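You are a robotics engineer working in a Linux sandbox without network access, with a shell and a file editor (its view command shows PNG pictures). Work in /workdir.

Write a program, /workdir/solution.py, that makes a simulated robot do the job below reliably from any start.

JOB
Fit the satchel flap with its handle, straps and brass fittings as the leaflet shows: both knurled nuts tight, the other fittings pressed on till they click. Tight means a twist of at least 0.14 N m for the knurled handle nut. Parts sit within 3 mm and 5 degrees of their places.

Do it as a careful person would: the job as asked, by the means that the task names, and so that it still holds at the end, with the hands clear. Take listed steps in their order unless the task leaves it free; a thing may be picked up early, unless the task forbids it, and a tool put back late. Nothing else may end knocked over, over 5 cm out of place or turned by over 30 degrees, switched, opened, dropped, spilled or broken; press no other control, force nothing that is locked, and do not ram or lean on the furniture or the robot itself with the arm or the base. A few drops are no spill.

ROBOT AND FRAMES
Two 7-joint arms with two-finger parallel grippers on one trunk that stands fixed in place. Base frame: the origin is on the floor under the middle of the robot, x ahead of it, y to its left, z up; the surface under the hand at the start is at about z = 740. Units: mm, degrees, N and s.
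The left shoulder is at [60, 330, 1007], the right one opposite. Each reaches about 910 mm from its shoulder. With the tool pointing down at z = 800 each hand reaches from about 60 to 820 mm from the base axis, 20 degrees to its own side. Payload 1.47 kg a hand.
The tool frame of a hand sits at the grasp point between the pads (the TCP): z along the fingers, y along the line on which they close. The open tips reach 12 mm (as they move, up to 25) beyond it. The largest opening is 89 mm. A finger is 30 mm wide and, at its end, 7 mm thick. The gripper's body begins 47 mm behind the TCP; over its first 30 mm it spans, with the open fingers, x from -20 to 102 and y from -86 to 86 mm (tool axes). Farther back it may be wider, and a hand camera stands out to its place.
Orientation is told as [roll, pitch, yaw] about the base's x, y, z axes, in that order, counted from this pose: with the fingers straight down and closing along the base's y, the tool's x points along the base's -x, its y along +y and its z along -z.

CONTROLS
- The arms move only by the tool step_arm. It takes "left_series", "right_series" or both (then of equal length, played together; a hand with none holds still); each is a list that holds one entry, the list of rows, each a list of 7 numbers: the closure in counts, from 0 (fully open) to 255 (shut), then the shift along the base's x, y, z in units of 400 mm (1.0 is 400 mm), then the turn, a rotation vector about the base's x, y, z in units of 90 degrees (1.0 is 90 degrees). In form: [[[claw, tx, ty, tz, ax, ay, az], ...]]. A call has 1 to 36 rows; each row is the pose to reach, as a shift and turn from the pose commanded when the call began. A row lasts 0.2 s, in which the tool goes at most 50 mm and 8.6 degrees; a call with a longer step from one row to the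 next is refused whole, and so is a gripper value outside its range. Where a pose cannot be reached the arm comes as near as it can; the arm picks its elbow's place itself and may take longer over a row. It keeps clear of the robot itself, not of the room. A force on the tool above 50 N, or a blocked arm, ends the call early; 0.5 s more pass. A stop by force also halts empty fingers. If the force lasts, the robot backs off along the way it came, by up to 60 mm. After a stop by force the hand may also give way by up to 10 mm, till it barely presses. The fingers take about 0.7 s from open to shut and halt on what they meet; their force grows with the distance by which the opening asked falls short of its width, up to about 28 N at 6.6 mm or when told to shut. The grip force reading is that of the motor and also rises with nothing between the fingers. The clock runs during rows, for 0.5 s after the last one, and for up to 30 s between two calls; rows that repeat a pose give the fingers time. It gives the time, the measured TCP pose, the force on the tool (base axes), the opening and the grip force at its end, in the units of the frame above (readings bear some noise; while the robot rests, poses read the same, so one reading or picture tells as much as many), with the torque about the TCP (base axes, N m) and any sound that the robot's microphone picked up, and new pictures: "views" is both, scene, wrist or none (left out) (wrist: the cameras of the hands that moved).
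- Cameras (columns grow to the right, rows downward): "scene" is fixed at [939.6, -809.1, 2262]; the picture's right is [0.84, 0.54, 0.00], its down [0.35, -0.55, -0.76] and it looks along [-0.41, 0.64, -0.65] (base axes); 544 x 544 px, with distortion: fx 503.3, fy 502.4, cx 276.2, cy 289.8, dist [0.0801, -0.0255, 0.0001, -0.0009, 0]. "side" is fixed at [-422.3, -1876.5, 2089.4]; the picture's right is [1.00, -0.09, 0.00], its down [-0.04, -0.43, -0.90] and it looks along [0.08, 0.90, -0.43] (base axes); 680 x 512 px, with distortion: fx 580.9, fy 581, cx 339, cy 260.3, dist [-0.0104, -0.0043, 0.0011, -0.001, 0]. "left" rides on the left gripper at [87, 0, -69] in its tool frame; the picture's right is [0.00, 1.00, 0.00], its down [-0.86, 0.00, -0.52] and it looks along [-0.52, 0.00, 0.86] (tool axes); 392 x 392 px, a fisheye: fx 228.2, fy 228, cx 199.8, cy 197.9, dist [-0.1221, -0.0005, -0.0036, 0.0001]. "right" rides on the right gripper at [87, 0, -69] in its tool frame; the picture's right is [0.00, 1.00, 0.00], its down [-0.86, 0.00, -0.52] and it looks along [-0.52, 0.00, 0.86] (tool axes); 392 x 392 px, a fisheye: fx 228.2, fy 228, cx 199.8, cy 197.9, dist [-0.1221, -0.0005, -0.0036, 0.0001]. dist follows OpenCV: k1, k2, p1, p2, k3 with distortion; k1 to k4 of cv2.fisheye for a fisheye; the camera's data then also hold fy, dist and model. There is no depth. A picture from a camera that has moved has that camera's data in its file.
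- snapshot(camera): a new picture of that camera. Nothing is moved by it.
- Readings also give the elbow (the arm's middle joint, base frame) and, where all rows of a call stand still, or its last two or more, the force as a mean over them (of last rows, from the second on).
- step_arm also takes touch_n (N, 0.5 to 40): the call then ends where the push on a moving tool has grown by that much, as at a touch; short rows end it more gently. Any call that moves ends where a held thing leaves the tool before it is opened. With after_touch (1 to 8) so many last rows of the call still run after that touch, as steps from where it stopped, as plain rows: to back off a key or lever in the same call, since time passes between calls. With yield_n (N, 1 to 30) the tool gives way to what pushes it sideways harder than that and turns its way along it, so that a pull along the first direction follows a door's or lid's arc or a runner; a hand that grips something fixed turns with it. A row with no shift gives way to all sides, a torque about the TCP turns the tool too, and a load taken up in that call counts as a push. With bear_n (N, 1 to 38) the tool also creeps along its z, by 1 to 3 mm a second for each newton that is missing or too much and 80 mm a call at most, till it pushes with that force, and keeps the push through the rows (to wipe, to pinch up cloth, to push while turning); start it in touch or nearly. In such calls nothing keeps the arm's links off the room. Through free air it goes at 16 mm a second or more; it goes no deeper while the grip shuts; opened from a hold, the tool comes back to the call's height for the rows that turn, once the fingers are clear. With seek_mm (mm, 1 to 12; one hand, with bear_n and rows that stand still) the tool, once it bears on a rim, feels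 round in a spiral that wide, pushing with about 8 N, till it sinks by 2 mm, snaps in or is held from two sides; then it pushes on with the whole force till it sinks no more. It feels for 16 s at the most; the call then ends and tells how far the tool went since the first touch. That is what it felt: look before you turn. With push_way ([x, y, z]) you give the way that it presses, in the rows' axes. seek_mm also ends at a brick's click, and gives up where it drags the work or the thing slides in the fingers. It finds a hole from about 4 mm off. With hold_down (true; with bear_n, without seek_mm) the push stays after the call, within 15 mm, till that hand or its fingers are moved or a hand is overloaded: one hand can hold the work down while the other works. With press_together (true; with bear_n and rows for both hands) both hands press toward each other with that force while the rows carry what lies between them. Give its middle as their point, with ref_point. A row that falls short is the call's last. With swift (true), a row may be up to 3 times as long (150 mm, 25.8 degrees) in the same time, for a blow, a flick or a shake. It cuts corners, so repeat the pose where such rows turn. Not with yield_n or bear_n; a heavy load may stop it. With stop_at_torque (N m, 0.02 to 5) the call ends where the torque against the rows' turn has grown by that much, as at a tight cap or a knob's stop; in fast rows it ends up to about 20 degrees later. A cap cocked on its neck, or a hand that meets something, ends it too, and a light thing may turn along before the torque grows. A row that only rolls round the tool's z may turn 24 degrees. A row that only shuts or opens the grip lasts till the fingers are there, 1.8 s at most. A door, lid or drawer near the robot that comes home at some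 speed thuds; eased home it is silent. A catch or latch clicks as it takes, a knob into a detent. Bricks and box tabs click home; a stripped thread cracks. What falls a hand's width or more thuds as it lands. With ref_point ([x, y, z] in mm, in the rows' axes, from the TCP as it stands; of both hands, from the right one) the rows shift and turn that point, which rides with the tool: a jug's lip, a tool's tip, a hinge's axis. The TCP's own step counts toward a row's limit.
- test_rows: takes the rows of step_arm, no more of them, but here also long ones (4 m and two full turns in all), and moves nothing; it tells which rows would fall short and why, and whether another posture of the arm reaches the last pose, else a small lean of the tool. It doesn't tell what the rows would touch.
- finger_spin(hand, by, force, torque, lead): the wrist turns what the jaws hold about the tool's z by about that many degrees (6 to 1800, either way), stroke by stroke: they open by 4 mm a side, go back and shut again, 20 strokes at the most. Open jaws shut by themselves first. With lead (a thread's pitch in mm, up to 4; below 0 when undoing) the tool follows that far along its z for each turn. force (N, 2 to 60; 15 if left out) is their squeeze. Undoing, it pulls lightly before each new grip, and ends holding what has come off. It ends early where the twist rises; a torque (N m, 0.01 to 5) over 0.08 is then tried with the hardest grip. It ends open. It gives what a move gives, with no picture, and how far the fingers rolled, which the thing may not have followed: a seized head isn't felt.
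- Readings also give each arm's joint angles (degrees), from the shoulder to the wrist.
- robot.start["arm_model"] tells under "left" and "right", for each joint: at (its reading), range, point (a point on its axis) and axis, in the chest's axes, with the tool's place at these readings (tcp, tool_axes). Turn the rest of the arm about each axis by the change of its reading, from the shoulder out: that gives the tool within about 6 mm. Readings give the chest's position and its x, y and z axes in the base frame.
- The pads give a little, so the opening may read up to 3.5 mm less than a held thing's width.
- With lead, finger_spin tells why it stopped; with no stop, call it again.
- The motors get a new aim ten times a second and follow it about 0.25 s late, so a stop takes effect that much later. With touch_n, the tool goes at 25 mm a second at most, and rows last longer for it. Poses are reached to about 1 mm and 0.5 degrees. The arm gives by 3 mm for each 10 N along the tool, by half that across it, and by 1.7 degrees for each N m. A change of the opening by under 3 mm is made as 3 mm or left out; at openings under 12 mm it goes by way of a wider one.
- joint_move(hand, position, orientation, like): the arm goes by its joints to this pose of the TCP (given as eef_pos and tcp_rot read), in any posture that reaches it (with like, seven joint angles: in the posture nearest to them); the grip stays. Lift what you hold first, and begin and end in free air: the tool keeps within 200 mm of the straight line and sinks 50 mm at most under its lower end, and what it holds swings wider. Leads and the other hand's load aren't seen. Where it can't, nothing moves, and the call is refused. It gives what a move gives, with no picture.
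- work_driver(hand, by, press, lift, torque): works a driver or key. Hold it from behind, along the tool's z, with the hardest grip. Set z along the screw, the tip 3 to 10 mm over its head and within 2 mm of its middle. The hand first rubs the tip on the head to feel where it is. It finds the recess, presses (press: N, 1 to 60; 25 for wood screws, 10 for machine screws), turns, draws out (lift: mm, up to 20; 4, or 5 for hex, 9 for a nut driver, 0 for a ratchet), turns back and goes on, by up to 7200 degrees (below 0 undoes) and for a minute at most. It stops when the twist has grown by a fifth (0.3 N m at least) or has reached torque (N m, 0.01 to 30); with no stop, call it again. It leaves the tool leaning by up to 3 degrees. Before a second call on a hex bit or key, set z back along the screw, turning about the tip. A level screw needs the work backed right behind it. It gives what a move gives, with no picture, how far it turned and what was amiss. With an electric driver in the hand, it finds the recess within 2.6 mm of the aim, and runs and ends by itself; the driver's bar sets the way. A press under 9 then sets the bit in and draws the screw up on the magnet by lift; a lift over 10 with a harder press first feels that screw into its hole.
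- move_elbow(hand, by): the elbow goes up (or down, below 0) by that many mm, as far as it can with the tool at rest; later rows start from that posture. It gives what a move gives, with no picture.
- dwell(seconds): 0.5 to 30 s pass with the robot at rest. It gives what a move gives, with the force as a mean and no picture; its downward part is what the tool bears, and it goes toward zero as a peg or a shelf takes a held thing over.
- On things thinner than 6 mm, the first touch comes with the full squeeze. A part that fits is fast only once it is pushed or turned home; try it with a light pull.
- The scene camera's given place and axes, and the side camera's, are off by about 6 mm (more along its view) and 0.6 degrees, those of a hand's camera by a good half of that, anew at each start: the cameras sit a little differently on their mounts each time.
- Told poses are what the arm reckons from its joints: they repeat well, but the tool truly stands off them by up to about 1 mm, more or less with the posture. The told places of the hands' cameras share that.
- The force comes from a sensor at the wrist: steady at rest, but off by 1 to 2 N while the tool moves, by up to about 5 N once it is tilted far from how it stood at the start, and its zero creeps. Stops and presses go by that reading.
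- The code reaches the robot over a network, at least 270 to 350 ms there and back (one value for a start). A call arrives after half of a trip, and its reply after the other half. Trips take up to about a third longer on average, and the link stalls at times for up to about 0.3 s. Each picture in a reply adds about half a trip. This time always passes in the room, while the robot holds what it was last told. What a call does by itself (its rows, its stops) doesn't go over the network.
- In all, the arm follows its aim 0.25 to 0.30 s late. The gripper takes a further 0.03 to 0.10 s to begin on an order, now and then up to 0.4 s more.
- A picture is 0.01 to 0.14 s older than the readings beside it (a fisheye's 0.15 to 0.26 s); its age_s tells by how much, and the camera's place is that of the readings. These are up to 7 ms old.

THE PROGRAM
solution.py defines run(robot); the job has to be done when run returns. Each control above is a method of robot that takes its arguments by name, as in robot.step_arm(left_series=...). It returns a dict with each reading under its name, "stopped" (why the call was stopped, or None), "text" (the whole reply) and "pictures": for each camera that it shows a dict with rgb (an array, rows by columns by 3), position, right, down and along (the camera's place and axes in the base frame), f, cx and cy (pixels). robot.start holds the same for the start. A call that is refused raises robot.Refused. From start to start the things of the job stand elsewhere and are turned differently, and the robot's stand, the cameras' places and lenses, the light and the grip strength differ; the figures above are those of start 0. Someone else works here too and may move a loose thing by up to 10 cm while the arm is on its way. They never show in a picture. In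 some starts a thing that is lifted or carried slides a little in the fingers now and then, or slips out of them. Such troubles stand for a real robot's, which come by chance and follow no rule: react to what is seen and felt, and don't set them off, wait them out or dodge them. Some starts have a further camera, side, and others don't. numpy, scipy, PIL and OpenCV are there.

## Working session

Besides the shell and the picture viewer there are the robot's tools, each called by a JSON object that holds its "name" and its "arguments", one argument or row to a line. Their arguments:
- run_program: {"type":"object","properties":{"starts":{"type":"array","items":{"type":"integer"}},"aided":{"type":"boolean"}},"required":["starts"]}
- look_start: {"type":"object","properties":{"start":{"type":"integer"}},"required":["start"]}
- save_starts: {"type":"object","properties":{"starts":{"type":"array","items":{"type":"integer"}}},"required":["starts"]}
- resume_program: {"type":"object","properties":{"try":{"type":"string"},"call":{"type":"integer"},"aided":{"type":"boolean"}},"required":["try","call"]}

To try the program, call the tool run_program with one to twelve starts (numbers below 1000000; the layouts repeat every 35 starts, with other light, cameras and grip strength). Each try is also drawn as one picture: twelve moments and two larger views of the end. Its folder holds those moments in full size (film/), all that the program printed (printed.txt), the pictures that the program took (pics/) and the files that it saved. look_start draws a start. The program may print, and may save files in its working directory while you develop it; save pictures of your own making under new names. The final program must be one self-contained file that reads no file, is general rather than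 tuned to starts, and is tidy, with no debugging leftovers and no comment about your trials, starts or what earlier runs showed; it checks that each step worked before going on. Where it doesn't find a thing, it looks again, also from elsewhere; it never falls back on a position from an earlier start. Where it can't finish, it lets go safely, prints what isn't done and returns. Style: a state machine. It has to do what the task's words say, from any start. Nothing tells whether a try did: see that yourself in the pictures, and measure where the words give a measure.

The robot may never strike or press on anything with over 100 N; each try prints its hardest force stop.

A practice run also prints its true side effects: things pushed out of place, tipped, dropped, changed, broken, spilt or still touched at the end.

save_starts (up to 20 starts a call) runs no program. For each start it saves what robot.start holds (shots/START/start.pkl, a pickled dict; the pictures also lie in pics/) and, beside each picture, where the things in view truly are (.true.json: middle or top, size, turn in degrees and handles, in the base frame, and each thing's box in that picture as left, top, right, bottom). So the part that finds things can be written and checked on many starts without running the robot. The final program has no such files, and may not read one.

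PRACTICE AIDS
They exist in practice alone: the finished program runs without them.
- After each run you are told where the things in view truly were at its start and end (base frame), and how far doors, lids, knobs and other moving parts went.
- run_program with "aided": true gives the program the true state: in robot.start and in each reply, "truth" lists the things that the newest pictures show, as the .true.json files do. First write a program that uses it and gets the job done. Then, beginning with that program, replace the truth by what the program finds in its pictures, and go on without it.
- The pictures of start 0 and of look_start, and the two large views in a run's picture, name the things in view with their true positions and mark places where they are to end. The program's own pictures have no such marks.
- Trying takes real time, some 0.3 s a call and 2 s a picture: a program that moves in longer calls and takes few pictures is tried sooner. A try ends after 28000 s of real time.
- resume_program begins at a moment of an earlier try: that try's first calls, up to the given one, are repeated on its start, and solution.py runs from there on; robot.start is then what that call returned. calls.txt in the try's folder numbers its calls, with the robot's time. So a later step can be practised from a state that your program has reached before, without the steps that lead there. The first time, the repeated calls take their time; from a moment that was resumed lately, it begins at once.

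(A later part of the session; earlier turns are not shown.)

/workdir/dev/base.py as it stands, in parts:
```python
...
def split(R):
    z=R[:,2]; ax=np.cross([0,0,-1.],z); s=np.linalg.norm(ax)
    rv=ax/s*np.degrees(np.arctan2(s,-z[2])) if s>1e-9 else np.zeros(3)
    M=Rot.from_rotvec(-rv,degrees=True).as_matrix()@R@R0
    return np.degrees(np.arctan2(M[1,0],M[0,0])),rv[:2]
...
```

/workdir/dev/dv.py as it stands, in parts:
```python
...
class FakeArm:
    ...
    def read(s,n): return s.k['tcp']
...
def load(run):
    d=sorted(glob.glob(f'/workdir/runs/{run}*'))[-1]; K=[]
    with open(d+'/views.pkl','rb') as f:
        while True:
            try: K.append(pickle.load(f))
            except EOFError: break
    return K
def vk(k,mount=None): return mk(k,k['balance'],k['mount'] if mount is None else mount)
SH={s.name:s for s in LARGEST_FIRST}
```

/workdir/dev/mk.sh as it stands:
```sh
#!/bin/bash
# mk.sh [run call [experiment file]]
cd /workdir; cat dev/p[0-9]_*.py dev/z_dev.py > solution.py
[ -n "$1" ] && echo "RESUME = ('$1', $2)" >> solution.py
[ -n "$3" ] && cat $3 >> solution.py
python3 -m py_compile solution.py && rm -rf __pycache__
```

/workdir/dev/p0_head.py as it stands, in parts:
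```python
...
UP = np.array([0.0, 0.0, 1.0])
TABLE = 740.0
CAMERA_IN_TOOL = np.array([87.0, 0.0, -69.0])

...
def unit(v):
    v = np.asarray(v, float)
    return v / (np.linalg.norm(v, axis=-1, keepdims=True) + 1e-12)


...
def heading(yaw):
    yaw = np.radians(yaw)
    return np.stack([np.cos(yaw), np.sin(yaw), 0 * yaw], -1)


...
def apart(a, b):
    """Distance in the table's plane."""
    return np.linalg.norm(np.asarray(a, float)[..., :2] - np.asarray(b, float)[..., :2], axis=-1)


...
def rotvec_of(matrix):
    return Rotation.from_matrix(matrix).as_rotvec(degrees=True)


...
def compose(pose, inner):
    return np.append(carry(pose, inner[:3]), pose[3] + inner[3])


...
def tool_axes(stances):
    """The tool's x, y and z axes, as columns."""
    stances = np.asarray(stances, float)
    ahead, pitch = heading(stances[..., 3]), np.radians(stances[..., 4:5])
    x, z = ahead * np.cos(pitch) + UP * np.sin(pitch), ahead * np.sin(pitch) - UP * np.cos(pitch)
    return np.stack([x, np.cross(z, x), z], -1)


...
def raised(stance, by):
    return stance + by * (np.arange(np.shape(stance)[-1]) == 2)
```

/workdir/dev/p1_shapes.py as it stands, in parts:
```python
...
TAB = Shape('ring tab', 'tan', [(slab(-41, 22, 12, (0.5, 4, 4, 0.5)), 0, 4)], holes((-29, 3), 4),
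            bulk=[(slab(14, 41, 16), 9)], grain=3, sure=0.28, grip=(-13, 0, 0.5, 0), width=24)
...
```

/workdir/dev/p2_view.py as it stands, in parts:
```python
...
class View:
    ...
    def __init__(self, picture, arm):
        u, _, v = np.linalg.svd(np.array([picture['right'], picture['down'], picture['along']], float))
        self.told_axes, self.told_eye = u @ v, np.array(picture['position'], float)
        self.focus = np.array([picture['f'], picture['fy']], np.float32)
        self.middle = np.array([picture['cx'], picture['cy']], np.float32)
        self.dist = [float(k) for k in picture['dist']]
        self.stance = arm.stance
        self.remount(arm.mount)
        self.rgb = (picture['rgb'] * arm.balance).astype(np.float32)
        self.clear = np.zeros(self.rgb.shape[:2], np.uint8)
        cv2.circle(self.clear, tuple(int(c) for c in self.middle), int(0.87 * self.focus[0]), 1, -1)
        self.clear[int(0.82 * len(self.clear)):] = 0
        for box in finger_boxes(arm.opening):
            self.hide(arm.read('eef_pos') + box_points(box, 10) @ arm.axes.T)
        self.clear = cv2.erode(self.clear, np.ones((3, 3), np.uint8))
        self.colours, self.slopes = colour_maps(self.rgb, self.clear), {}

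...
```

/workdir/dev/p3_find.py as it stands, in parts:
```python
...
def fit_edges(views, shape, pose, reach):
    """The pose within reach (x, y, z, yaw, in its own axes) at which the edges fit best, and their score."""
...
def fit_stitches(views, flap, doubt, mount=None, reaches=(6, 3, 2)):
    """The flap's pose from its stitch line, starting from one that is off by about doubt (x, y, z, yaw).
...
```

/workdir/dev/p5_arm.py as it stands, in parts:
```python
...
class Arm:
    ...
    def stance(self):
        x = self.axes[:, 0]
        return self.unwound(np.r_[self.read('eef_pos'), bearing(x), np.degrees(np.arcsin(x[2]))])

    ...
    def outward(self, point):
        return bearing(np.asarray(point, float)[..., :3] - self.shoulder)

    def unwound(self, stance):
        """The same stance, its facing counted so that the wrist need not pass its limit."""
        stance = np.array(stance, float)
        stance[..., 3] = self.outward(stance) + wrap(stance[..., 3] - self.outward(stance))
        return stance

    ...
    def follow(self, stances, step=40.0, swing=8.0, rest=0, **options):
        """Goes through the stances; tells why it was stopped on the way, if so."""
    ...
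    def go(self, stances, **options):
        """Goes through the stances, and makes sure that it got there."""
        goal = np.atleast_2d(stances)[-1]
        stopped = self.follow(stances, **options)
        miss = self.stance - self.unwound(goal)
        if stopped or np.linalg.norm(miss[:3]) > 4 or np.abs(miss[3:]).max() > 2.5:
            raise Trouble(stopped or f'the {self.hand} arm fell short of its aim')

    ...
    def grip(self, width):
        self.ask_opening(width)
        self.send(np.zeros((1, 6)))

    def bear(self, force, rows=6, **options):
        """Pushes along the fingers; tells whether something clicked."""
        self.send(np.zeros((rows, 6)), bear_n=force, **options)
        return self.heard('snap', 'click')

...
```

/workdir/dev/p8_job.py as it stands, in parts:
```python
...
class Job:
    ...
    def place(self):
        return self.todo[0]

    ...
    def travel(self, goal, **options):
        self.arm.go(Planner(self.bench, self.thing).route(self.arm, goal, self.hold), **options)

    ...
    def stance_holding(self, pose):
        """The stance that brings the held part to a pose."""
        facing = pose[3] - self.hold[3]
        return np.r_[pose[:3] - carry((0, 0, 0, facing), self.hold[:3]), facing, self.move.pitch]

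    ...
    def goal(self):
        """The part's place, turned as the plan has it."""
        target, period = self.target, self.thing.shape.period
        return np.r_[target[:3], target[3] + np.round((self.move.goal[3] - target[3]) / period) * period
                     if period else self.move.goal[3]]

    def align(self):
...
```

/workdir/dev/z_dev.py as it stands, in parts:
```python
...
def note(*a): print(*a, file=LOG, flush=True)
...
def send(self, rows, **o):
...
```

```bash
cd /workdir/runs/023_start5; tail -n +15 log.txt | grep -v -E '^(CHOOSE|PICK|VERIFY|LAY)' | sed 's/ real [0-9]*//; s/  */ /g' | awk '/^stroke/{n++; if(n%4!=1 && $NF=="False") next} {print}' | cut -c1-200
```

```text
 view 11
LIST_PARTS call 14 t 52 
 parts bar(511,532,754):0.30 handle(376,319,740):0.44 strap(525,591,754):0.39 strap(538,650,754):0.36 tab(612,69,754):0.44 tab(625,10,754):0.41 frame(710,-150,740):0.54 lock(339,90,740):0.55 keeper(45
FIND call 14 t 52 handle bar
 view 12 true [0.3 1.7] z 754.0 754.0 yaw -11.0 169.0 tilt 0
 move 1 left 180 0 [616. 279. 745. 452.] [511.5 532.8 754. 169. ] J [ -2. 16. -23.]
ALIGN call 19 t 99 handle bar
 view 13 true [0.4 0.2] z 771.0 771.5 yaw -87.0 92.7 tilt 0
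held handle bar [ 1.16 -0.4 0. 0.04] 0.42
lower [ 0.3 -0.3 -0.1 -0.1 0.1] [-0.5 -0.6 2.9]
 view 14 true [0.7 1.4] z 745.0 744.9 yaw -88.0 92.1 tilt 0
verify handle bar [ 0.8 -0.3 0. 0. ] 0.44
FIND call 25 t 114 ring tab
 view 15 true [-0.6 0.3] z 754.0 754.0 yaw 12.0 13.8 tilt 0
 move 1 left 0 0 [621. 164. 749. 272.] [611.1 68.6 754. 12.4] J [ 37. 33. -13.]
ALIGN call 28 t 124 ring tab
 view 16 true [-0.2 -0.4] z 772.0 772.2 yaw -88.0 -87.7 tilt 0
held ring tab [ 0.7 -0.1 0. 0.21] 0.52
lower [-0.3 -0.6 16.3 0.1 -0.1] [-0.2 -0.6 0.4]
 ! 32 ['stopped in row 6 (left hand): it sank and bears again, or is held from two sides; the commanded pose is now the measured one']
seek [ -1.4 4. -0.2 -359.7] 4, 77.5, 0.2]
right_elbow: [46.9, -319.2, 1303.9]
left joints allow a turn about the tool's z of: [130.0, -280.0]
the left tool went since the first touch: [-2.1, 5.1, -16.1]
chest position: [-0.0, -0.2, 1007.1]
chest axes: [[1.0, 0.0, 0.0], [0.0, 1.0, 0.0], [0.0, 0.0, 1.0]]
stopped in row 6 (left hand): it sank and bears again, or is held from two sides; the commanded pose is now the measured one
 view 17 true [-0.2 0.8] z 749.0 748.8 yaw -87.0 -87.3 tilt 0
verify ring tab [-0.3 0.4 0. 0.8] 0.55
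FIND call 35 t 146 ring tab
 view 18 true [-0.6 -0. ] z 754.0 754.0 yaw 12.0 13.3 tilt 0
 move 1 left 0 0 [610. 397. 749. 452.] [623.9 9.9 754. 12.7] J [37. 41. -9.]
ALIGN call 38 t 156 ring tab
 view 19 true [0.4 0.7] z 772.0 772.1 yaw 92.0 92.0 tilt 0
held ring tab [-0.78 0.06 0. 0.6 ] 0.5
lower [ 0.2 -0.1 0. 0.3 -0.1] [-1.3 -1.4 3.6]
 view 20 true [0.5 1. ] z 749.0 749.0 yaw 92.0 92.6 tilt 0
verify ring tab [ 0.3 -0.3 0. -0.1] 0.53
FIND call 44 t 171 rolled handle
 view 21 true [1. 1.9] z 738.0 740.0 yaw 92.0 91.9 tilt 0
 move 12 left 180 0 [615. 283. 753. 452.] [377.1 319.6 740. 91.8] J [ 27. -22. -26.]
ALIGN call 48 t 184 rolled handle
 view 22 true [-0. 1.5] z 769.0 771.5 yaw 92.0 92.3 tilt 0
held rolled handle [ 0.1 -1.14 0. 0.49] 0.45
lower [ 1. 0.2 11.6 -0.1 0.1] [-0.2 -0.3 0.3]
 ! 52 ['stopped in row 6 (left hand): it sank and bears again, or is held from two sides; the commanded pose is now the measured one']
seek [ -0.4 -2.2 2.8 -719.5] 5, 0.2]
right_elbow: [46.9, -319.2, 1303.9]
left joints allow a turn about the tool's z of: [90.0, -290.0]
the left tool went since the first touch: [-1.6, -1.3, -6.4]
chest position: [-0.0, -0.2, 1007.1]
chest axes: [[1.0, 0.0, -0.0001], [0.0, 1.0, 0.0], [0.0001, 0.0, 1.0]]
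stopped in row 6 (left hand): it sank and bears again, or is held from two sides; the commanded pose is now the measured one
 view 23 true [0.7 3.1] z 751.0 755.8 yaw 92.0 92.9 tilt 0
verify rolled handle [-0.6 -0.1 0. 0. ] 0.5
FIND call 55 t 204 knurled handle nut
 view 24 true [0.4 1.3] z 740.0 740.0 yaw -108.0 0.0 tilt 0
 move 0 left 315.0 0 [618. 196. 757. 332.] [455.9 13.2 740. 0. ] J [38. 18. 0.]
ALIGN call 60 t 219 knurled handle nut
 view 25 true [-0.5 -0.7] z 772.0 772.0 yaw 8.0 71.2 tilt 0
held knurled handle nut [-2.24 -0.34 0. 0. ] 0.69
SCREW call 61 t 224 knurled handle nut
lower [ 0.4 0. 4.7 0.2 -0. ] [-0.4 -0.6 1.1]
stroke 170 [-0.5 -1.3 0.4] [0.08 0. 0. ] [618.4 199.3 790.4 -98.7 -0.1] False
stroke 851 [-0.4 -1. 0.7] [ 0.14 -0.06 0. ] [618.2 198.5 790.5 -98.3 0. ] False
stroke 1531 [-0.3 0. -1. ] [ 0.12 0.05 -0.02] [618.7 199.2 788.8 -98.6 -0.2] False
stroke 2160 [ 1. -0.5 0.4] [ 0.12 0.03 -0.04] [619.1 199.3 786.7 -48.3 -0.1] True
tight stopped in row 11 (left hand): the torque grew by the amount asked; the commanded pose is now the measured one [ 0.08 -0.01 -0.09] 31
 view 26 true [2.1 3.2] z 757.0 756.5 yaw -3.0 40.4 tilt 0
verify knurled handle nut [-0.2 0.2 0. 0. ] 0.7
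FIND call 132 t 365 knurled handle nut
 view 27 true [0.4 1.2] z 740.0 740.0 yaw 134.0 0.0 tilt 0
 move 1 left 315.0 0 [616. 370. 757. 481.] [430.5 -40.7 740. 0. ] J [41. 20. 4.]
ALIGN call 135 t 375 knurled handle nut
 ! 137 ['stopped in row 7 (left hand): the held thing left the tool; the commanded pose is now the measured one']
 TROUBLE Trouble('stopped in row 7 (left hand): the held thing left the tool; the commanded pose is now the measured one')
RECOVER call 137 t 381 knurled handle nut
FIND call 139 t 384 knurled handle nut
 view 28 true [-29.7 -66.1] z 745.0 740.0 yaw -140.0 82.5 tilt 0
 view 29 true [-29.7 -66.1] z 745.0 740.0 yaw -140.0 82.5 tilt 0
 view 30 true [0.4 1. ] z 745.0 745.0 yaw -140.0 0.0 tilt 0
 move 1 left 0.0 0 [616. 370. 757. 436.] [506.6 282.5 745. 0. ] J [ 23. 8. -17.]
ALIGN call 144 t 400 knurled handle nut
 view 31 true [0.3 0.4] z 772.0 771.6 yaw -50.0 89.0 tilt 0
held knurled handle nut [-1.46 -0.1 0. 0. ] 0.7
SCREW call 145 t 404 knurled handle nut
lower [-0.3 -0.3 4.6 -0.2 -0. ] [ 0.2 -0.8 0.5]
stroke 679 [-0.1 -0.4 0.7] [0.12 0.02 0.02] [616.7 372.2 791.1 -80.7 0. ] False
stroke 1360 [ 0.3 -0.8 0.7] [0.11 0.06 0.03] [616.8 372. 789. -81. 0. ] False
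stroke 2041 [ 0.1 -0.5 0.4] [ 0.11 0.04 -0.02] [616. 371.6 786.8 -80.9 -0. ] False
stroke 2162 [ 0.5 -0.4 0.3] [ 0.09 0.04 -0.05] [616.1 371.9 786.6 -32. -0.1] True
tight stopped in row 7 (left hand): the torque grew by the amount asked; the commanded pose is now the measured one [ 0.05 0.11 -0.06] 18
 view 32 true [-0. 1.1] z 757.0 757.3 yaw -62.0 70.7 tilt 0
verify knurled handle nut [-0.3 0.2 0. 0. ] 0.68
FIND call 216 t 542 pointed strap
 view 33 true [-0.9 1. ] z 754.0 754.0 yaw -101.0 -11.0 tilt 0
 move 4 left 0 0 [491. 198. 745. 361.] [523.6 591.4 754. 349.1] J [-13. 23. -17.]
ALIGN call 219 t 552 pointed strap
 view 34 true [-0.1 0.4] z 767.0 767.0 yaw -89.0 1.1 tilt 0
held pointed strap [-0.54 -1.16 0. 0. ] 0.56
lower [ 0.3 0.4 -0.2 -0. 0.2] [ 0.3 -0.8 0.9]
 view 35 true [0.5 1. ] z 745.0 744.8 yaw -89.0 1.1 tilt 0
verify pointed strap [ 0.3 0.5 0. -0. ] 0.53
FIND call 225 t 567 pointed strap
 view 36 true [-2.8 1.3] z 754.0 754.0 yaw -101.0 -11.0 tilt 0
 move 4 left 0 0 [487. 367. 745. 361.] [535.2 650.1 754. 349.2] J [-16. 31. -19.]
ALIGN call 229 t 578 pointed strap
 view 37 true [-0.9 0.3] z 767.0 767.2 yaw -89.0 1.4 tilt 0
held pointed strap [-0.44 -0.84 0. 0.17] 0.55
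lower [ 0. -0.1 -0.2 -0. 0. ] [-5.5 0. 14.2]
 view 38 true [0.3 0.9] z 745.0 744.8 yaw -89.0 1.1 tilt 0
verify pointed strap [ 0.2 0.2 0. -0.1] 0.55
FIND call 235 t 592 rivet cap
 view 39 true [0.8 1.1] z 740.0 740.0 yaw 38.0 0.0 tilt 0
 move 56 left 330.0 0 [620. 167. 753. 301.] [390.9 163.7 740. 0. ] J [29. -5. -2.]
ALIGN call 238 t 601 rivet cap
 view 40 true [ 0.1 -0.8] z 770.0 769.2 yaw -21.0 -88.6 tilt 1
held rivet cap [-1. 0.34 0. 0. ] 0.45
SNAP call 239 t 605 rivet cap
lower [ 0.9 0. 6.1 -0.2 -0.1] [ 0. -0.2 1.5]
bear False [ 3.7 -2.4 3.3 -720.4] [-4.1 -0.7 17. ]
 TROUBLE Trouble('the left arm fell short of its aim')
RECOVER call 245 t 616 rivet cap
FIND call 246 t 618 rivet cap
 view 41 true [-3.1 -2.5] z 751.0 756.3 yaw -11.0 -89.3 tilt 46
 view 42 true [-3.1 -2.5] z 751.0 756.3 yaw -11.0 -89.3 tilt 46
 move 60 left 15.0 0 [619. 167. 753. 616.] [623.1 164.5 756.3 -89.3] J [17. 23. -1.]
FIND call 248 t 624 rivet cap
 view 43 true [0.9 1. ] z 740.0 740.0 yaw 8.0 0.0 tilt 0
 move 56 left 0.0 0 [619. 167. 753. 271.] [389.6 103.1 740. 0. ] J [30. 0. 5.]
ALIGN call 251 t 633 rivet cap
 view 44 true [0.1 0.2] z 770.0 769.5 yaw -75.0 -88.5 tilt 0
held rivet cap [-0.4 -1.16 0. 0. ] 0.45
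SNAP call 252 t 638 rivet cap
lower [ 0.9 0.4 14.7 0.3 0.1] [ 0.1 -0.4 0.9]
bear False [ 4.6 2.5 7. -359.8] [-3.3 5.4 18.6]
 TROUBLE Trouble('the left arm fell short of its aim')
RECOVER call 258 t 648 rivet cap
FIND call 259 t 650 rivet cap
 view 45 true [-5.3 -7. ] z 752.0 760.0 yaw -69.0 -88.6 tilt 49
 view 46 true [-5.3 -7. ] z 752.0 760.0 yaw -69.0 -88.6 tilt 49
 move 68 left 30.0 0 [617. 168. 753. 601.] [621.3 170. 760. -88.6] J [11. 22. 6.]
FIND call 261 t 656 rivet cap
 view 47 true [0.3 0.8] z 740.0 740.0 yaw 131.0 0.0 tilt 0
 move 56 left 330.0 0 [617. 168. 753. 301.] [510.2 53.6 740. 0. ] J [25. 22. 7.]
ALIGN call 264 t 666 rivet cap
 view 48 true [ 0.2 -0.5] z 770.0 769.6 yaw 71.0 -89.6 tilt 1
held rivet cap [-0.06 -1.4 0. 0. ] 0.47
SNAP call 265 t 669 rivet cap
lower [ 0.3 -0.1 15. -0.3 0. ] [ 0. -0.1 0.9]
bear False [ 4.8 0.4 12.5 -720.2] [-2.6 2.8 20.3]
 TROUBLE Trouble('the left arm fell short of its aim')
RECOVER call 271 t 680 rivet cap
FIND call 272 t 681 rivet cap
 view 49 true [-6.2 -5.6] z 751.0 765.5 yaw -60.0 -89.5 tilt 54
 view 50 true [-0.8 2.4] z 740.0 745.0 yaw 118.0 -89.5 tilt 0
 move 57 left 15.0 0 [615. 167. 753. 615.] [662.4 184.9 740. -89.5] J [ 4. 38. 12.]
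 TROUBLE Trouble('the fingers met something above the rivet cap')
RECOVER call 275 t 691 rivet cap
FINISH call 275 t 691 rivet cap
END 276 695.1 696 todo 10
```

```bash
cd /workdir; cat > /tmp/u.py <<'EOF'
exec(open('/workdir/dev/dv.py').read())
K=load('023')
for i,k in enumerate(K[:44:2]):
    v=vk(k); d=v.told_eye-k['tcp']; c=k['axes'].T@d
    if i==0: R0=v.told_axes@k['axes']
    print(2*i,k['state'],v.stance.round(),'tool',c.round(2),'base',(d-k['axes']@CAMERA_IN_TOOL).round(2),rotvec_of(v.told_axes@k['axes']@R0.T).round(2),k['pic'].get('age_s'))
print({a:b for a,b in K[0]['pic'].items() if a!='rgb'},K[20]['mount'])
EOF
python3 /tmp/u.py
```

```text
0 survey [ 613.  263. 1040.   -7.   15.] tool [ 86.7    0.76 -69.59] base [-0.53 -0.71  0.49] [0. 0. 0.] 0.243
2 survey [ 579.  496. 1040.   18.    0.] tool [ 86.3    0.74 -69.65] base [-0.45 -0.91  0.65] [-0.03  0.04  0.04] 0.226
4 survey [ 570.   60. 1040.  -28.   30.] tool [ 87.05   0.84 -69.34] base [-0.5  -0.69  0.32] [-0.01  0.06 -0.01] 0.22
6 survey [ 362. -156. 1040.  -58.   30.] tool [ 87.5    0.39 -69.28] base [-0.17 -0.45  0.49] [-0.1   0.06  0.05] 0.232
8 calibrate [525. 278. 900.  -6.  25.] tool [ 86.85   0.9  -69.62] base [-0.49 -0.85  0.5 ] [-0.02  0.03  0.01] 0.225
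10 calibrate [525. 278. 835.  -6.   0.] tool [ 86.44   0.93 -69.65] base [-0.66 -0.85  0.65] [-0.06  0.01 -0.03] 0.229
12 find [511. 532. 839. -11.   0.] tool [ 86.67   0.65 -69.45] base [-0.45 -0.57  0.45] [ 0.01 -0.01  0.03] 0.243
14 verify [616. 279. 830. -88.   0.] tool [ 87.47   0.2  -69.55] base [-0.18 -0.48  0.55] [-0.02  0.07  0.09] 0.237
16 align [620. 178. 798. -88.  -0.] tool [ 87.55   0.02 -69.65] base [ 0.   -0.55  0.65] [-0.05  0.1   0.02] 0.223
18 find [612.   7. 839.  13.  -0.] tool [ 86.4    0.54 -69.75] base [-0.46 -0.66  0.75] [-0.01  0.01 -0.03] 0.242
20 verify [611. 384. 835.  92.   0.] tool [ 86.16  -0.28 -69.4 ] base [-0.25 -0.85  0.39] [0.06 0.06 0.01] 0.219
22 align [615. 283. 830. -88.   0.] tool [ 87.81   0.24 -69.49] base [-0.2  -0.82  0.5 ] [-0.03  0.05  0.06] 0.217
24 find [455.  13. 829. -45.  -0.] tool [ 87.03   0.65 -69.75] base [-0.43 -0.48  0.76] [-0.06  0.06  0.01] 0.221
26 verify [618. 198. 846.  41.   0.] tool [ 86.39   0.63 -69.75] base [-0.06 -0.87  0.75] [-0.01  0.07  0.02] 0.246
28 find [537. 349. 829.  38.  -0.] tool [ 86.24   0.42 -69.45] base [-0.34 -0.8   0.45] [ 0.07  0.01 -0.02] 0.243
30 find [507. 282. 834.   0.  -0.] tool [ 86.5    0.73 -69.3 ] base [-0.5  -0.73  0.3 ] [0.02 0.01 0.03] 0.243
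32 verify [616. 373. 845.  71.  -0.] tool [ 85.56   0.34 -69.75] base [-0.15 -1.47  0.75] [ 0.03  0.03 -0.01] 0.241
34 align [503. 198. 792.   1.  -0.] tool [ 86.48   0.98 -69.75] base [-0.5  -0.99  0.75] [0.03 0.07 0.01] 0.219
36 find [550. 647. 839. -11.   0.] tool [ 86.72   0.74 -69.55] base [-0.41 -0.67  0.55] [-0.01  0.05  0.03] 0.239
38 verify [500. 369. 830.   1.   0.] tool [ 86.33   0.88 -69.65] base [-0.65 -0.89  0.65] [-0.    0.03  0.06] 0.223
40 align [620. 168. 796. -89.  -0.] tool [ 87.3    0.21 -69.35] base [-0.21 -0.3   0.35] [-0.1   0.06 -0.02] 0.24
42 find [623. 164. 973. -74.  -0.] tool [ 87.38   0.21 -69.45] base [-0.1  -0.42  0.45] [-0.08  0.02  0.02] 0.224
{'position': array([ 677.3,  254.7, 1129.5]), 'right': array([-0.12, -0.99,  0.  ]), 'down': array([-0.95,  0.12,  0.27]), 'along': array([-0.27,  0.03, -0.96]), 'f': 228.2, 'cx': 199.8, 'cy': 197.9, 'fy': 228.0, 'dist': array([-0.12, -0.  , -0.  ,  0.  ]), 'model': 'fisheye', 'age_s': 0.243} [-4.    1.17 -3.51 -0.27  0.48 -0.08]
```

```bash
cd /workdir; sed -i 's/CAMERA_IN_TOOL = np.array(\[87.0, 0.0, -69.0\])/CAMERA_IN_TOOL = np.array([86.8, 0.0, -69.5])/' dev/p0_head.py
sed -i "s/self.told_axes, self.told_eye = u @ v, np.array(picture\['position'\], float)/self.told_axes, self.told_eye = u @ v, arm.read('eef_pos') + arm.axes @ CAMERA_IN_TOOL/" dev/p2_view.py
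cat > dev/x1.py <<'EOF'
def truth(j, *names):
    return [(t['name'].split()[-1], t['centre'], t['yaw'], t['tilt'], t['foot_top_z']) for t in j.arm.reply.get('truth', []) if t['name'].split()[-1] in names and apart(t['centre'], j.target) < (200 if 'flap' in t['name'] else 30)]
def experiment(j):
    arm = j.arm; j.hold[:2] = (j.thing.shape.grip[0] * -1, 0) if j.thing.shape is not TAB else j.hold[:2] * (1, 0)
    j.align(); st = j.stance_holding(j.goal()); top = j.place.posts - j.place.pose[2]
    for ax in (0, 1):
        for d in (-2.4, -1.8, -1.2, -0.6, 0, 0.6, 1.2, 1.8, 2.4):
            s = st.copy(); s[ax] += d
            arm.go(raised(s, top + 10), step=10); arm.go(raised(s, top + 3), step=5)
            before = (arm.stance - arm.unwound(st))[:2]
            stop = arm.follow(raised(s, top - 6), step=1.5, touch_n=2)
            note(ax, d, before.round(1), (arm.stance - arm.unwound(st))[:3].round(1), bool(stop), arm.read('ft_force'))
            arm.go(raised(arm.stance, 8), step=5)
    j.align(); note(truth(j, 'flap', 'cap', 'tab'))
EOF
dev/mk.sh 023_start5 29 dev/x1.py; grep -E "^(LAY|SNAP|SCREW)" runs/023_start5/log.txt | cut -c1-50 | head -12
```

```text
LAY call 20 t 103 real 87 handle bar
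LAY call 29 t 129 real 106 ring tab
LAY call 39 t 161 real 133 ring tab
LAY call 49 t 188 real 152 rolled handle
SCREW call 61 t 224 real 182 knurled handle nut
SCREW call 145 t 404 real 402 knurled handle nut
LAY call 220 t 557 real 568 pointed strap
LAY call 230 t 583 real 587 pointed strap
SNAP call 239 t 605 real 608 rivet cap
SNAP call 252 t 638 real 640 rivet cap
SNAP call 265 t 669 real 670 rivet cap
```

{"name": "resume_program", "arguments": {
  "try": "023_start5",
  "call": 29,
  "aided": true
}}

```text
start 5: the program ran to its end; ended at 229 s after 74 calls; force stops 0; side effects: bag tab0 is still touched; picture: runs/024_start5/film.png
truly, at the start (base frame, mm): satchel flap middle [546.0, 278.0, 753.0], turned -88.0 degrees; handle bar middle [511.0, 534.0, 756.0], turned -11.0 degrees; pointed strap middle [524.0, 592.0, 756.0], turned -101.0 degrees; pointed strap middle [535.0, 651.0, 756.0], turned -101.0 degrees; ring tab middle [611.0, 69.0, 758.0], turned 12.0 degrees; ring tab middle [624.0, 10.0, 758.0], turned 12.0 degrees; rolled handle middle [377.0, 321.0, 765.0], turned 92.0 degrees; knurled handle nut middle [456.0, 14.0, 748.0], turned -108.0 degrees; strap keeper middle [456.0, -135.0, 744.0], turned -7.0 degrees; knurled handle nut middle [431.0, -40.0, 748.0], turned 134.0 degrees; strap keeper middle [515.0, -183.0, 744.0], turned 139.0 degrees; rivet cap middle [324.0, 307.0, 745.0], turned -30.0 degrees; rivet cap middle [390.0, 104.0, 745.0], turned 8.0 degrees; rivet cap middle [391.0, 164.0, 745.0], turned 38.0 degrees; rivet cap middle [511.0, 54.0, 745.0], turned 131.0 degrees; rivet cap middle [486.0, -39.0, 745.0], turned 60.0 degrees
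truly, at the end (base frame, mm): satchel flap middle [546.0, 277.0, 753.0], turned -88.0 degrees; handle bar middle [617.0, 280.0, 747.0], turned -88.0 degrees; pointed strap middle [524.0, 592.0, 756.0], turned -101.0 degrees; pointed strap middle [535.0, 651.0, 756.0], turned -101.0 degrees; ring tab middle [620.0, 165.0, 777.0], turned -88.0 degrees; ring tab middle [624.0, 10.0, 758.0], turned 12.0 degrees; rolled handle middle [377.0, 321.0, 765.0], turned 92.0 degrees; knurled handle nut middle [456.0, 14.0, 748.0], turned -108.0 degrees; strap keeper middle [456.0, -135.0, 744.0], turned -7.0 degrees; knurled handle nut middle [431.0, -40.0, 748.0], turned 134.0 degrees; strap keeper middle [515.0, -183.0, 744.0], turned 139.0 degrees; rivet cap middle [324.0, 307.0, 745.0], turned -30.0 degrees; rivet cap middle [390.0, 104.0, 745.0], turned 8.0 degrees; rivet cap middle [391.0, 164.0, 745.0], turned 38.0 degrees; rivet cap middle [511.0, 54.0, 745.0], turned 131.0 degrees; rivet cap middle [486.0, -39.0, 745.0], turned 60.0 degrees
```

```bash
cd /workdir; cat runs/024_start5/log.txt | sed 's/  */ /g' | cut -c1-250; dev/mk.sh 023_start5 239 dev/x1.py
```

```text
ALIGN call 29 t 0 real 67 ring tab
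 view 0 true [-0.6 0.4] z 772.0 772.3 yaw -88.0 -87.5 tilt 0
held ring tab [-0.66 -0.16 0. -0.29] 0.53
0 -2.4 [-2.2 -0.4] [-2.2 -0.3 16.2] True [ 0. -0.6 0.3]
0 -1.8 [-2.1 -0.3] [-1.9 -0.3 16.1] True [-0.1 -0.5 0.6]
0 -1.2 [-0.7 -0.1] [-0.8 0.6 15.2] True [-0.1 -0.3 0. ]
0 -0.6 [-0.7 0.3] [-0.5 0.7 15.4] True [ 0. -0.6 -0.1]
0 0 [ 0.3 -0.7] [ 0.3 -0.7 16.1] True [ 0.3 -0.5 0.3]
0 0.6 [ 0.6 -0.7] [ 0.5 -0.8 16.1] True [ 0. -0.5 0.6]
0 1.2 [1.1 0. ] [ 1.3 -0.1 16. ] True [-0.1 -0.4 0.5]
0 1.8 [ 1.7 -0.3] [ 1.8 -0.3 16.3] True [ 0. -0.6 0.3]
0 2.4 [ 2. -0.4] [ 1.9 -0.3 16. ] True [ 0. -0.5 1.1]
1 -2.4 [-0.1 -2.5] [-0.1 -2.5 16.1] True [ 0. -0.5 0.6]
1 -1.8 [-0.5 -1.7] [-0.3 -1.7 16.3] True [-0.1 -0.3 0.8]
1 -1.2 [-0.3 -1.2] [-0.3 -1.2 16.2] True [-0.2 -0.3 0.6]
1 -0.6 [ 0.2 -1.3] [ 0.2 -1.2 16.1] True [-0.1 -0.5 0.4]
1 0 [ 0.5 -0.4] [ 0.5 -0.4 16.2] True [0.1 0. 0.7]
1 0.6 [0.2 0.5] [ 0.5 0.6 15.8] True [-0.2 -0.3 0. ]
1 1.2 [0.3 0.7] [-0.3 0.6 6.9] False [-0.1 -0.7 0.4]
1 1.8 [0.1 2. ] [0.3 1.8 6.6] False [-0.7 -0.5 0.5]
1 2.4 [0.1 2.5] [ 0.2 2.2 15.1] True [-0.2 -0.4 0.4]
ALIGN call 102 t 226 real 163 ring tab
 view 1 true [-0.8 -0.3] z 772.0 772.4 yaw -88.0 -87.8 tilt 0
held ring tab [ 0. -0.06 0. 0.26] 0.54
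[('flap', [546.0, 277.0, 753.0], -88.0, 0, [740.0, 765.0]), ('tab', [620.0, 165.0, 777.0], -88.0, 0, [772.0, 781.0])]
```

{"name": "resume_program", "arguments": {
  "try": "023_start5",
  "call": 239,
  "aided": true
}}

```text
start 5: the program crashed; ended at 623 s after 1 calls; force stops 0; side effects: none; picture: runs/025_start5/film.png
truly, at the start (base frame, mm): satchel flap middle [546.0, 278.0, 753.0], turned -88.0 degrees; handle bar middle [511.0, 534.0, 756.0], turned -11.0 degrees; pointed strap middle [524.0, 592.0, 756.0], turned -101.0 degrees; pointed strap middle [535.0, 651.0, 756.0], turned -101.0 degrees; ring tab middle [611.0, 69.0, 758.0], turned 12.0 degrees; ring tab middle [624.0, 10.0, 758.0], turned 12.0 degrees; rolled handle middle [377.0, 321.0, 765.0], turned 92.0 degrees; knurled handle nut middle [456.0, 14.0, 748.0], turned -108.0 degrees; strap keeper middle [456.0, -135.0, 744.0], turned -7.0 degrees; knurled handle nut middle [431.0, -40.0, 748.0], turned 134.0 degrees; strap keeper middle [515.0, -183.0, 744.0], turned 139.0 degrees; rivet cap middle [324.0, 307.0, 745.0], turned -30.0 degrees; rivet cap middle [390.0, 104.0, 745.0], turned 8.0 degrees; rivet cap middle [391.0, 164.0, 745.0], turned 38.0 degrees; rivet cap middle [511.0, 54.0, 745.0], turned 131.0 degrees; rivet cap middle [486.0, -39.0, 745.0], turned 60.0 degrees
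truly, at the end (base frame, mm): satchel flap middle [544.0, 274.0, 753.0], turned -86.0 degrees; handle bar middle [613.0, 278.0, 747.0], turned -86.0 degrees; pointed strap middle [524.0, 592.0, 756.0], turned -101.0 degrees; pointed strap middle [535.0, 651.0, 756.0], turned -101.0 degrees; ring tab middle [620.0, 164.0, 753.0], turned -86.0 degrees; ring tab middle [636.0, 408.0, 749.0], turned 101.0 degrees; rolled handle middle [377.0, 321.0, 765.0], turned 92.0 degrees; knurled handle nut middle [618.0, 226.0, 757.0], turned 166.0 degrees; strap keeper middle [456.0, -135.0, 744.0], turned -7.0 degrees; knurled handle nut middle [618.0, 380.0, 758.0], turned -43.0 degrees; strap keeper middle [515.0, -183.0, 744.0], turned 139.0 degrees; rivet cap middle [511.0, 54.0, 745.0], turned 131.0 degrees; rivet cap middle [486.0, -39.0, 745.0], turned 60.0 degrees; rivet cap middle [418.0, -86.0, 745.0], turned 8.0 degrees; oval turn lock middle [341.0, 92.0, 749.0], turned 5.0 degrees; name card frame middle [707.0, -149.0, 744.0], turned -104.0 degrees
Traceback (most recent call last):
  File "solution.py", line 1431, in run
    if 'experiment' in globals(): return experiment(j)
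                                         ~~~~~~~~~~^^^
  File "solution.py", line 1439, in experiment
    j.align(); st = j.stance_holding(j.goal()); top = j.place.posts - j.place.pose[2]
    ~~~~~~~^^
  File "solution.py", line 1412, in g
    try: r = f(self)
             ~^^^^^^
  File "solution.py", line 1210, in align
    view = self.look(self.stance_holding(self.goal()))
  File "solution.py", line 1017, in look
    self.travel(stance, rest=2, views='wrist')
    ~~~~~~~~~~~^^^^^^^^^^^^^^^^^^^^^^^^^^^^^^^
  File "solution.py", line 1014, in travel
    self.arm.go(Planner(self.bench, self.thing).route(self.arm, goal, self.hold), **options)
    ~~~~~~~~~~~^^^^^^^^^^^^^^^^^^^^^^^^^^^^^^^^^^^^^^^^^^^^^^^^^^^^^^^^^^^^^^^^^^^^^^^^^^^^^
  File "solution.py", line 639, in go
    stopped = self.follow(stances, **options)
  File "solution.py", line 632, in follow
    if self.send(rows, **asked):
       ~~~~~~~~~^^^^^^^^^^^^^^^
  File "solution.py", line 1371, in send
    return _send(self, rows, **o)
  File "solution.py", line 613, in send
    self.reply = self.robot.step_arm(**{self.hand + '_series': [series]}, **options)
                 ~~~~~~~~~~~~~~~~~~~^^^^^^^^^^^^^^^^^^^^^^^^^^^^^^^^^^^^^^^^^^^^^^^^
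  File "solution.py", line 1346, in g
    o = f(*a, **k); s.n += 1; s.t = o.get('time', s.t)
Refused: row 1 steps farther than a row can; nothing moved
```

```bash
cd /workdir; cat runs/025_start5/log.txt | sed 's/  */ /g' | cut -c1-250
```

```text
ALIGN call 239 t 0 real 311 rivet cap
 TROUBLE Traceback (most recent call last):
 File "solution.py", line 1412, in g
 try: r = f(self)
 ~^^^^^^
 File "solution.py", line 1210, in align
 view = self.look(self.stance_holding(self.goal()))
 File "solution.py", line 1017, in look
 self.travel(stance, rest=2, views='wrist')
 ~~~~~~~~~~~^^^^^^^^^^^^^^^^^^^^^^^^^^^^^^^
 File "solution.py", line 1014, in travel
 self.arm.go(Planner(self.bench, self.thing).route(self.arm, goal, self.hold), **options)
 ~~~~~~~~~~~^^^^^^^^^^^^^^^^^^^^^^^^^^^^^^^^^^^^^^^^^^^^^^^^^^^^^^^^^^^^^^^^^^^^^^^^^^^^^
 File "solution.py", line 639, in go
 stopped = self.follow(stances, **options)
 File "solution.py", line 632, in follow
 if self.send(rows, **asked):
 ~~~~~~~~~^^^^^^^^^^^^^^^
 File "solution.py", line 1371, in send
 return _send(self, rows, **o)
 File "solution.py", line 613, in send
 self.reply = self.robot.step_arm(**{self.hand + '_series': [series]}, **options)
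 ~~~~~~~~~~~~~~~~~~~^^^^^^^^^^^^^^^^^^^^^^^^^^^^^^^^^^^^^^^^^^^^^^^^
 File "solution.py", line 1346, in g
 o = f(*a, **k); s.n += 1; s.t = o.get('time', s.t)
 ~~~~~~~~~~~~^^
Refused: row 1 steps farther than a row can; nothing moved
```

```bash
cd /workdir; cat > /tmp/u.py <<'EOF'
exec(open('/workdir/dev/dv.py').read())
K=load('023'); V=[vk(k) for k in K]
flap,mount,n=fit_stitches(V[8:12],K[12]['flap'],(8,8,.5,2),np.zeros(6),(10,6,3,2)); print(flap,mount,n,K[12]['mount'])
def tr(k,name):
    return [(t['centre'],t['yaw']) for t in k['truth'] if name in t['name']]
for i,k in list(enumerate(K))[8:41]+[(100+i,k) for i,k in enumerate(load('024'))]:
    if k['state'] not in ('calibrate','align','verify'): continue
    v=vk(k,mount); f,_,n=fit_stitches([v],np.r_[k['flap'][:2],740,k['flap'][3]],(4,4,.4,1))
    s=''
    if k['hold'] is not None:
        sh=SH[k['thing'][0]]; hp=compose(v.stance[:4],k['hold']); seen,sc=fit_edges([v],sh,hp,(4,2,0,1)); s=f'held {seen} {sc:.2f} {min(tr(k,sh.name),key=lambda t:apart(t[0],hp))}'
    print(i,k['state'],round(v.stance[3]),f,n,tr(k,'flap'),s)
EOF
python3 /tmp/u.py
```

```text
[546.6  277.21 739.5  272.28] [-4.12  1.19 -2.93 -0.24  0.5  -0.05] 635 [-4.    1.17 -3.51 -0.27  0.48 -0.08]
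8 calibrate -6 [546.56 277.23 739.72 272.28] 158 [([546.0, 278.0, 753.0], -88.0)] 
9 calibrate -116 [546.67 277.28 739.68 272.24] 161 [([546.0, 278.0, 753.0], -88.0)] 
10 calibrate -6 [546.59 277.1  739.36 272.29] 170 [([546.0, 278.0, 753.0], -88.0)] 
11 calibrate 104 [546.58 277.29 739.54 272.27] 146 [([546.0, 278.0, 753.0], -88.0)] 
13 align -87 [546.45 277.33 739.74 272.2 ] 79 [([546.0, 278.0, 753.0], -88.0)] held [ 615.69  278.79  771.5  -267.29] 0.43 ([616.0, 279.0, 774.0], -87.0)
14 verify -88 [546.4  277.24 739.74 272.21] 139 [([546.0, 278.0, 753.0], -88.0)] 
16 align -88 [545.91 277.12 739.86 272.38] 73 [([546.0, 278.0, 753.0], -88.0)] held [620.4  164.09 772.2  -87.18] 0.52 ([620.0, 164.0, 777.0], -88.0)
17 verify -88 [544.67 279.36 739.75 272.34] 105 [([545.0, 280.0, 753.0], -88.0)] 
19 align 92 [545.18 279.92 739.37 272.33] 60 [([545.0, 280.0, 753.0], -88.0)] held [609.62 397.03 772.1   92.31] 0.50 ([610.0, 397.0, 777.0], 92.0)
20 verify 92 [545.03 279.96 739.74 272.44] 112 [([545.0, 281.0, 753.0], -88.0)] 
22 align -88 [544.92 280.47 739.68 272.39] 111 [([545.0, 281.0, 753.0], -88.0)] held [ 614.29  283.75  771.5  -267.32] 0.46 ([615.0, 284.0, 796.0], 92.0)
23 verify -88 [545.07 280.14 739.67 272.37] 136 [([545.0, 281.0, 753.0], -88.0)] 
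25 align 71 [544.47 280.07 739.57 272.39] 55 [([545.0, 281.0, 753.0], -88.0)] held [618.11 194.37 772.    71.2 ] 0.69 ([618.0, 195.0, 780.0], 8.0)
26 verify 41 [547.63 283.6  739.49 271.26] 87 [([548.0, 284.0, 753.0], -89.0)] 
31 align 89 [548.36 283.83 739.76 271.27] 71 [([548.0, 284.0, 753.0], -89.0)] held [615.75 370.24 771.6   89.  ] 0.70 ([616.0, 371.0, 780.0], -50.0)
32 verify 71 [548.15 284.86 739.63 271.1 ] 79 [([548.0, 285.0, 753.0], -89.0)] 
34 align 1 [548.62 285.07 739.94 271.07] 59 [([548.0, 285.0, 753.0], -89.0)] held [490.83 197.46 767.     1.09] 0.58 ([491.0, 198.0, 769.0], -89.0)
35 verify 1 [547.54 284.49 739.23 271.15] 91 [([548.0, 285.0, 753.0], -89.0)] 
37 align 1 [548.72 284.72 739.93 271.11] 63 [([548.0, 285.0, 753.0], -89.0)] held [486.56 366.46 767.2    1.57] 0.56 ([486.0, 367.0, 769.0], -89.0)
38 verify 1 [548.02 284.79 739.68 271.09] 98 [([548.0, 285.0, 753.0], -89.0)] 
40 align -89 [547.27 284.11 740.01 271.19] 55 [([548.0, 285.0, 753.0], -89.0)] held [620.36 169.27 769.2  -88.6 ] 0.46 ([620.0, 167.0, 775.0], -21.0)
100 align -88 [546.08 277.04 739.81 272.35] 75 [([546.0, 278.0, 753.0], -88.0)] held [620.63 164.05 772.3  -87.13] 0.52 ([620.0, 164.0, 777.0], -88.0)
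101 align -88 [545.99 276.97 739.89 272.33] 75 [([546.0, 277.0, 753.0], -88.0)] held [620.93 165.19 772.4  -87.28] 0.53 ([620.0, 165.0, 777.0], -88.0)
```

```bash
cd /workdir; cat > dev/x2.py <<'EOF'
def experiment(j):
    arm = j.arm; arm.grip(0)
    for xy, swing in (((470, 278), 0), ((610, 278), -80), ((690, 120), 0)):
        way = arm.outward(np.r_[xy, 0]); st = np.r_[xy, 745 + 24.6, way + swing, 0]; out = heading(way)
        j.travel(st); arm.follow(raised(st, -8), step=2.5, touch_n=2); st[2] = arm.stance[2]; note('at', xy, st)
        def show(*a):
            d = (arm.stance - st)[:3]; F = arm.read('ft_force')
            note(*a, 'rad', round(d @ out, 1), 'tan', round(d @ np.cross(UP, out), 1), 'z', round(d[2], 1), 'Frad', round(F @ out, 1), 'Ftan', round(F @ np.cross(UP, out), 1), 'Fz', F[2], 'rot', rotvec_of(arm.axes @ tool_axes(st).T).round(1))
        for slant in (0, 0.5, 1.0):
            arm.go(raised(st, 6)); arm.go(raised(st, 1.5)); show('start', slant)
            for depth in (2, 4, 6):
                s = raised(st, -depth); s[:3] -= slant * depth * out
                arm.send(np.tile(np.r_[s[:3] - arm.aim, 0, 0, 0], (3, 1))); show('  rows', depth)
        for slant in (0, 0.5):
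            arm.go(raised(st, 6)); arm.go(raised(st, 1.5))
            arm.bear(18, push_way=[float(v) for v in unit(-UP - slant * out)]); show('bear', slant)
        arm.go(raised(st, 6)); arm.go(raised(st, 1.5))
        arm.follow(raised(st, -9), step=1.5, touch_n=18); show('touch')
        arm.go(raised(st, 20))
EOF
dev/mk.sh 023_start5 14 dev/x2.py
```

```text
(no output)
```

{"name": "resume_program", "arguments": {
  "try": "023_start5",
  "call": 14
}}

```text
start 5: the program crashed; ended at 113 s after 36 calls; force stops 6, the hardest at 50 N; side effects: bag flap is still touched; picture: runs/026_start5/film.png
truly, at the start (base frame, mm): satchel flap middle [546.0, 278.0, 753.0], turned -88.0 degrees; handle bar middle [511.0, 534.0, 756.0], turned -11.0 degrees; pointed strap middle [524.0, 592.0, 756.0], turned -101.0 degrees; pointed strap middle [535.0, 651.0, 756.0], turned -101.0 degrees; ring tab middle [611.0, 69.0, 758.0], turned 12.0 degrees; ring tab middle [624.0, 10.0, 758.0], turned 12.0 degrees; rolled handle middle [377.0, 321.0, 765.0], turned 92.0 degrees; knurled handle nut middle [456.0, 14.0, 748.0], turned -108.0 degrees; strap keeper middle [456.0, -135.0, 744.0], turned -7.0 degrees; knurled handle nut middle [431.0, -40.0, 748.0], turned 134.0 degrees; strap keeper middle [515.0, -183.0, 744.0], turned 139.0 degrees; rivet cap middle [324.0, 307.0, 745.0], turned -30.0 degrees; rivet cap middle [390.0, 104.0, 745.0], turned 8.0 degrees; rivet cap middle [391.0, 164.0, 745.0], turned 38.0 degrees; rivet cap middle [511.0, 54.0, 745.0], turned 131.0 degrees; rivet cap middle [486.0, -39.0, 745.0], turned 60.0 degrees
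truly, at the end (base frame, mm): satchel flap middle [546.0, 278.0, 753.0], turned -88.0 degrees; handle bar middle [511.0, 534.0, 756.0], turned -11.0 degrees; pointed strap middle [524.0, 592.0, 756.0], turned -101.0 degrees; pointed strap middle [535.0, 651.0, 756.0], turned -101.0 degrees; ring tab middle [611.0, 69.0, 758.0], turned 12.0 degrees; ring tab middle [624.0, 10.0, 758.0], turned 12.0 degrees; rolled handle middle [377.0, 321.0, 765.0], turned 92.0 degrees; knurled handle nut middle [456.0, 14.0, 748.0], turned -108.0 degrees; strap keeper middle [456.0, -135.0, 744.0], turned -7.0 degrees; knurled handle nut middle [431.0, -40.0, 748.0], turned 134.0 degrees; strap keeper middle [515.0, -183.0, 744.0], turned 139.0 degrees; rivet cap middle [324.0, 307.0, 745.0], turned -30.0 degrees; rivet cap middle [390.0, 104.0, 745.0], turned 8.0 degrees; rivet cap middle [391.0, 164.0, 745.0], turned 38.0 degrees; rivet cap middle [511.0, 54.0, 745.0], turned 131.0 degrees; rivet cap middle [486.0, -39.0, 745.0], turned 60.0 degrees
Traceback (most recent call last):
  File "solution.py", line 1431, in run
    if 'experiment' in globals(): return experiment(j)
                                         ~~~~~~~~~~^^^
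  File "solution.py", line 1444, in experiment
    arm.go(raised(st, 6)); arm.go(raised(st, 1.5)); show('start', slant)
    ~~~~~~^^^^^^^^^^^^^^^
  File "solution.py", line 642, in go
    raise Trouble(stopped or f'the {self.hand} arm fell short of its aim')
<run_path>.Trouble: the left arm fell short of its aim
```

```bash
cd /workdir; cat runs/026_start5/log.txt | sed 's/  */ /g' | cut -c1-250
```

```text
at (470, 278) [470. 278. 769.4 -7.20068154 0. ]
start 0 rad 0.0 tan 0.4 z 1.0 Frad 0.2 Ftan -0.3 Fz 0.2 rot [ 0.1 -0. -0.1]
 rows 2 rad -0.3 tan 0.4 z -0.1 Frad -4.1 Ftan 0.7 Fz 10.4 rot [ 0.1 -0. -0.1]
 rows 4 rad 0.8 tan -0.3 z -0.1 Frad -7.8 Ftan 1.8 Fz 22.0 rot [-0.3 0. 0.2]
 ! 22 ['stopped in row 2 (left hand): the force on the tool passed its limit at 50 N (the readings are from after the stop); the commanded pose is now the measured one']
 rows 6 rad -0.9 tan -0.3 z 0.0 Frad -0.7 Ftan -0.4 Fz 0.4 rot [-0.2 0.1 0.2]
start 0.5 rad 0.6 tan -0.2 z 1.3 Frad 0.3 Ftan -0.7 Fz 0.3 rot [-0. -0.3 0.1]
 rows 2 rad -1.1 tan 0.4 z -0.1 Frad -1.3 Ftan -0.5 Fz 2.4 rot [-0. -0.1 0.2]
 ! 26 ['stopped in row 3 (left hand): the force on the tool passed its limit at 50 N (the readings are from after the stop); the commanded pose is now the measured one']
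 rows 4 rad -1.4 tan 0.6 z 0.1 Frad 0.5 Ftan -0.3 Fz 0.7 rot [0. 0. 0.2]
 rows 6 rad -2.1 tan 0.9 z -0.1 Frad -1.7 Ftan 0.1 Fz 6.6 rot [0. 0.1 0.2]
start 1.0 rad 0.6 tan 0.8 z 0.9 Frad -0.1 Ftan -0.4 Fz 0.1 rot [ 0.1 -0.1 0.2]
 rows 2 rad -2.4 tan 0.1 z -0.2 Frad -0.4 Ftan -0.3 Fz 1.0 rot [0. 0. 0.2]
 ! 31 ['stopped in row 3 (left hand): the force on the tool passed its limit at 50 N (the readings are from after the stop); the commanded pose is now the measured one']
 rows 4 rad -4.8 tan 0.1 z 0.4 Frad -0.0 Ftan -0.4 Fz 0.3 rot [0.1 0.3 0.2]
 ! 32 ['stopped in row 3 (left hand): the force on the tool passed its limit at 50 N (the readings are from after the stop); the commanded pose is now the measured one']
 rows 6 rad -4.3 tan 1.4 z -0.1 Frad -0.3 Ftan -0.4 Fz 0.1 rot [0. 0. 0.2]
 ! 35 ['stopped in row 3 (left hand): the force on the tool passed its limit at 50 N (the readings are from after the stop); the commanded pose is now the measured one']
bear 0 rad 0.6 tan -0.2 z -0.1 Frad 0.1 Ftan -0.5 Fz 0.8 rot [0. 0. 0.2]
 ! 38 ['stopped in row 4 (left hand): the force on the tool passed its limit at 50 N (the readings are from after the stop); the commanded pose is now the measured one']
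bear 0.5 rad -1.2 tan 0.5 z 0.3 Frad -0.2 Ftan -0.3 Fz 0.1 rot [-0. -0.1 -0.2]
touch rad -0.5 tan -0.2 z 0.0 Frad -0.2 Ftan -0.4 Fz -0.1 rot [-0.1 -0.2 0.3]
at (610, 278) [610. 278. 769.2 -85.38034986 0. ]
start 0 rad -0.1 tan -0.5 z 1.8 Frad -0.3 Ftan -0.5 Fz 0.1 rot [ 0.2 -0.2 0.1]
 rows 2 rad 0.0 tan -0.4 z 0.4 Frad -2.1 Ftan -0.5 Fz 4.0 rot [ 0.1 -0.1 0.1]
 rows 4 rad 0.0 tan -0.4 z 0.4 Frad -4.2 Ftan -0.6 Fz 7.8 rot [ 0. -0.1 0.1]
 rows 6 rad 0.0 tan -0.3 z 0.3 Frad -9.1 Ftan -1.8 Fz 18.6 rot [-0.1 -0.2 -0. ]
```

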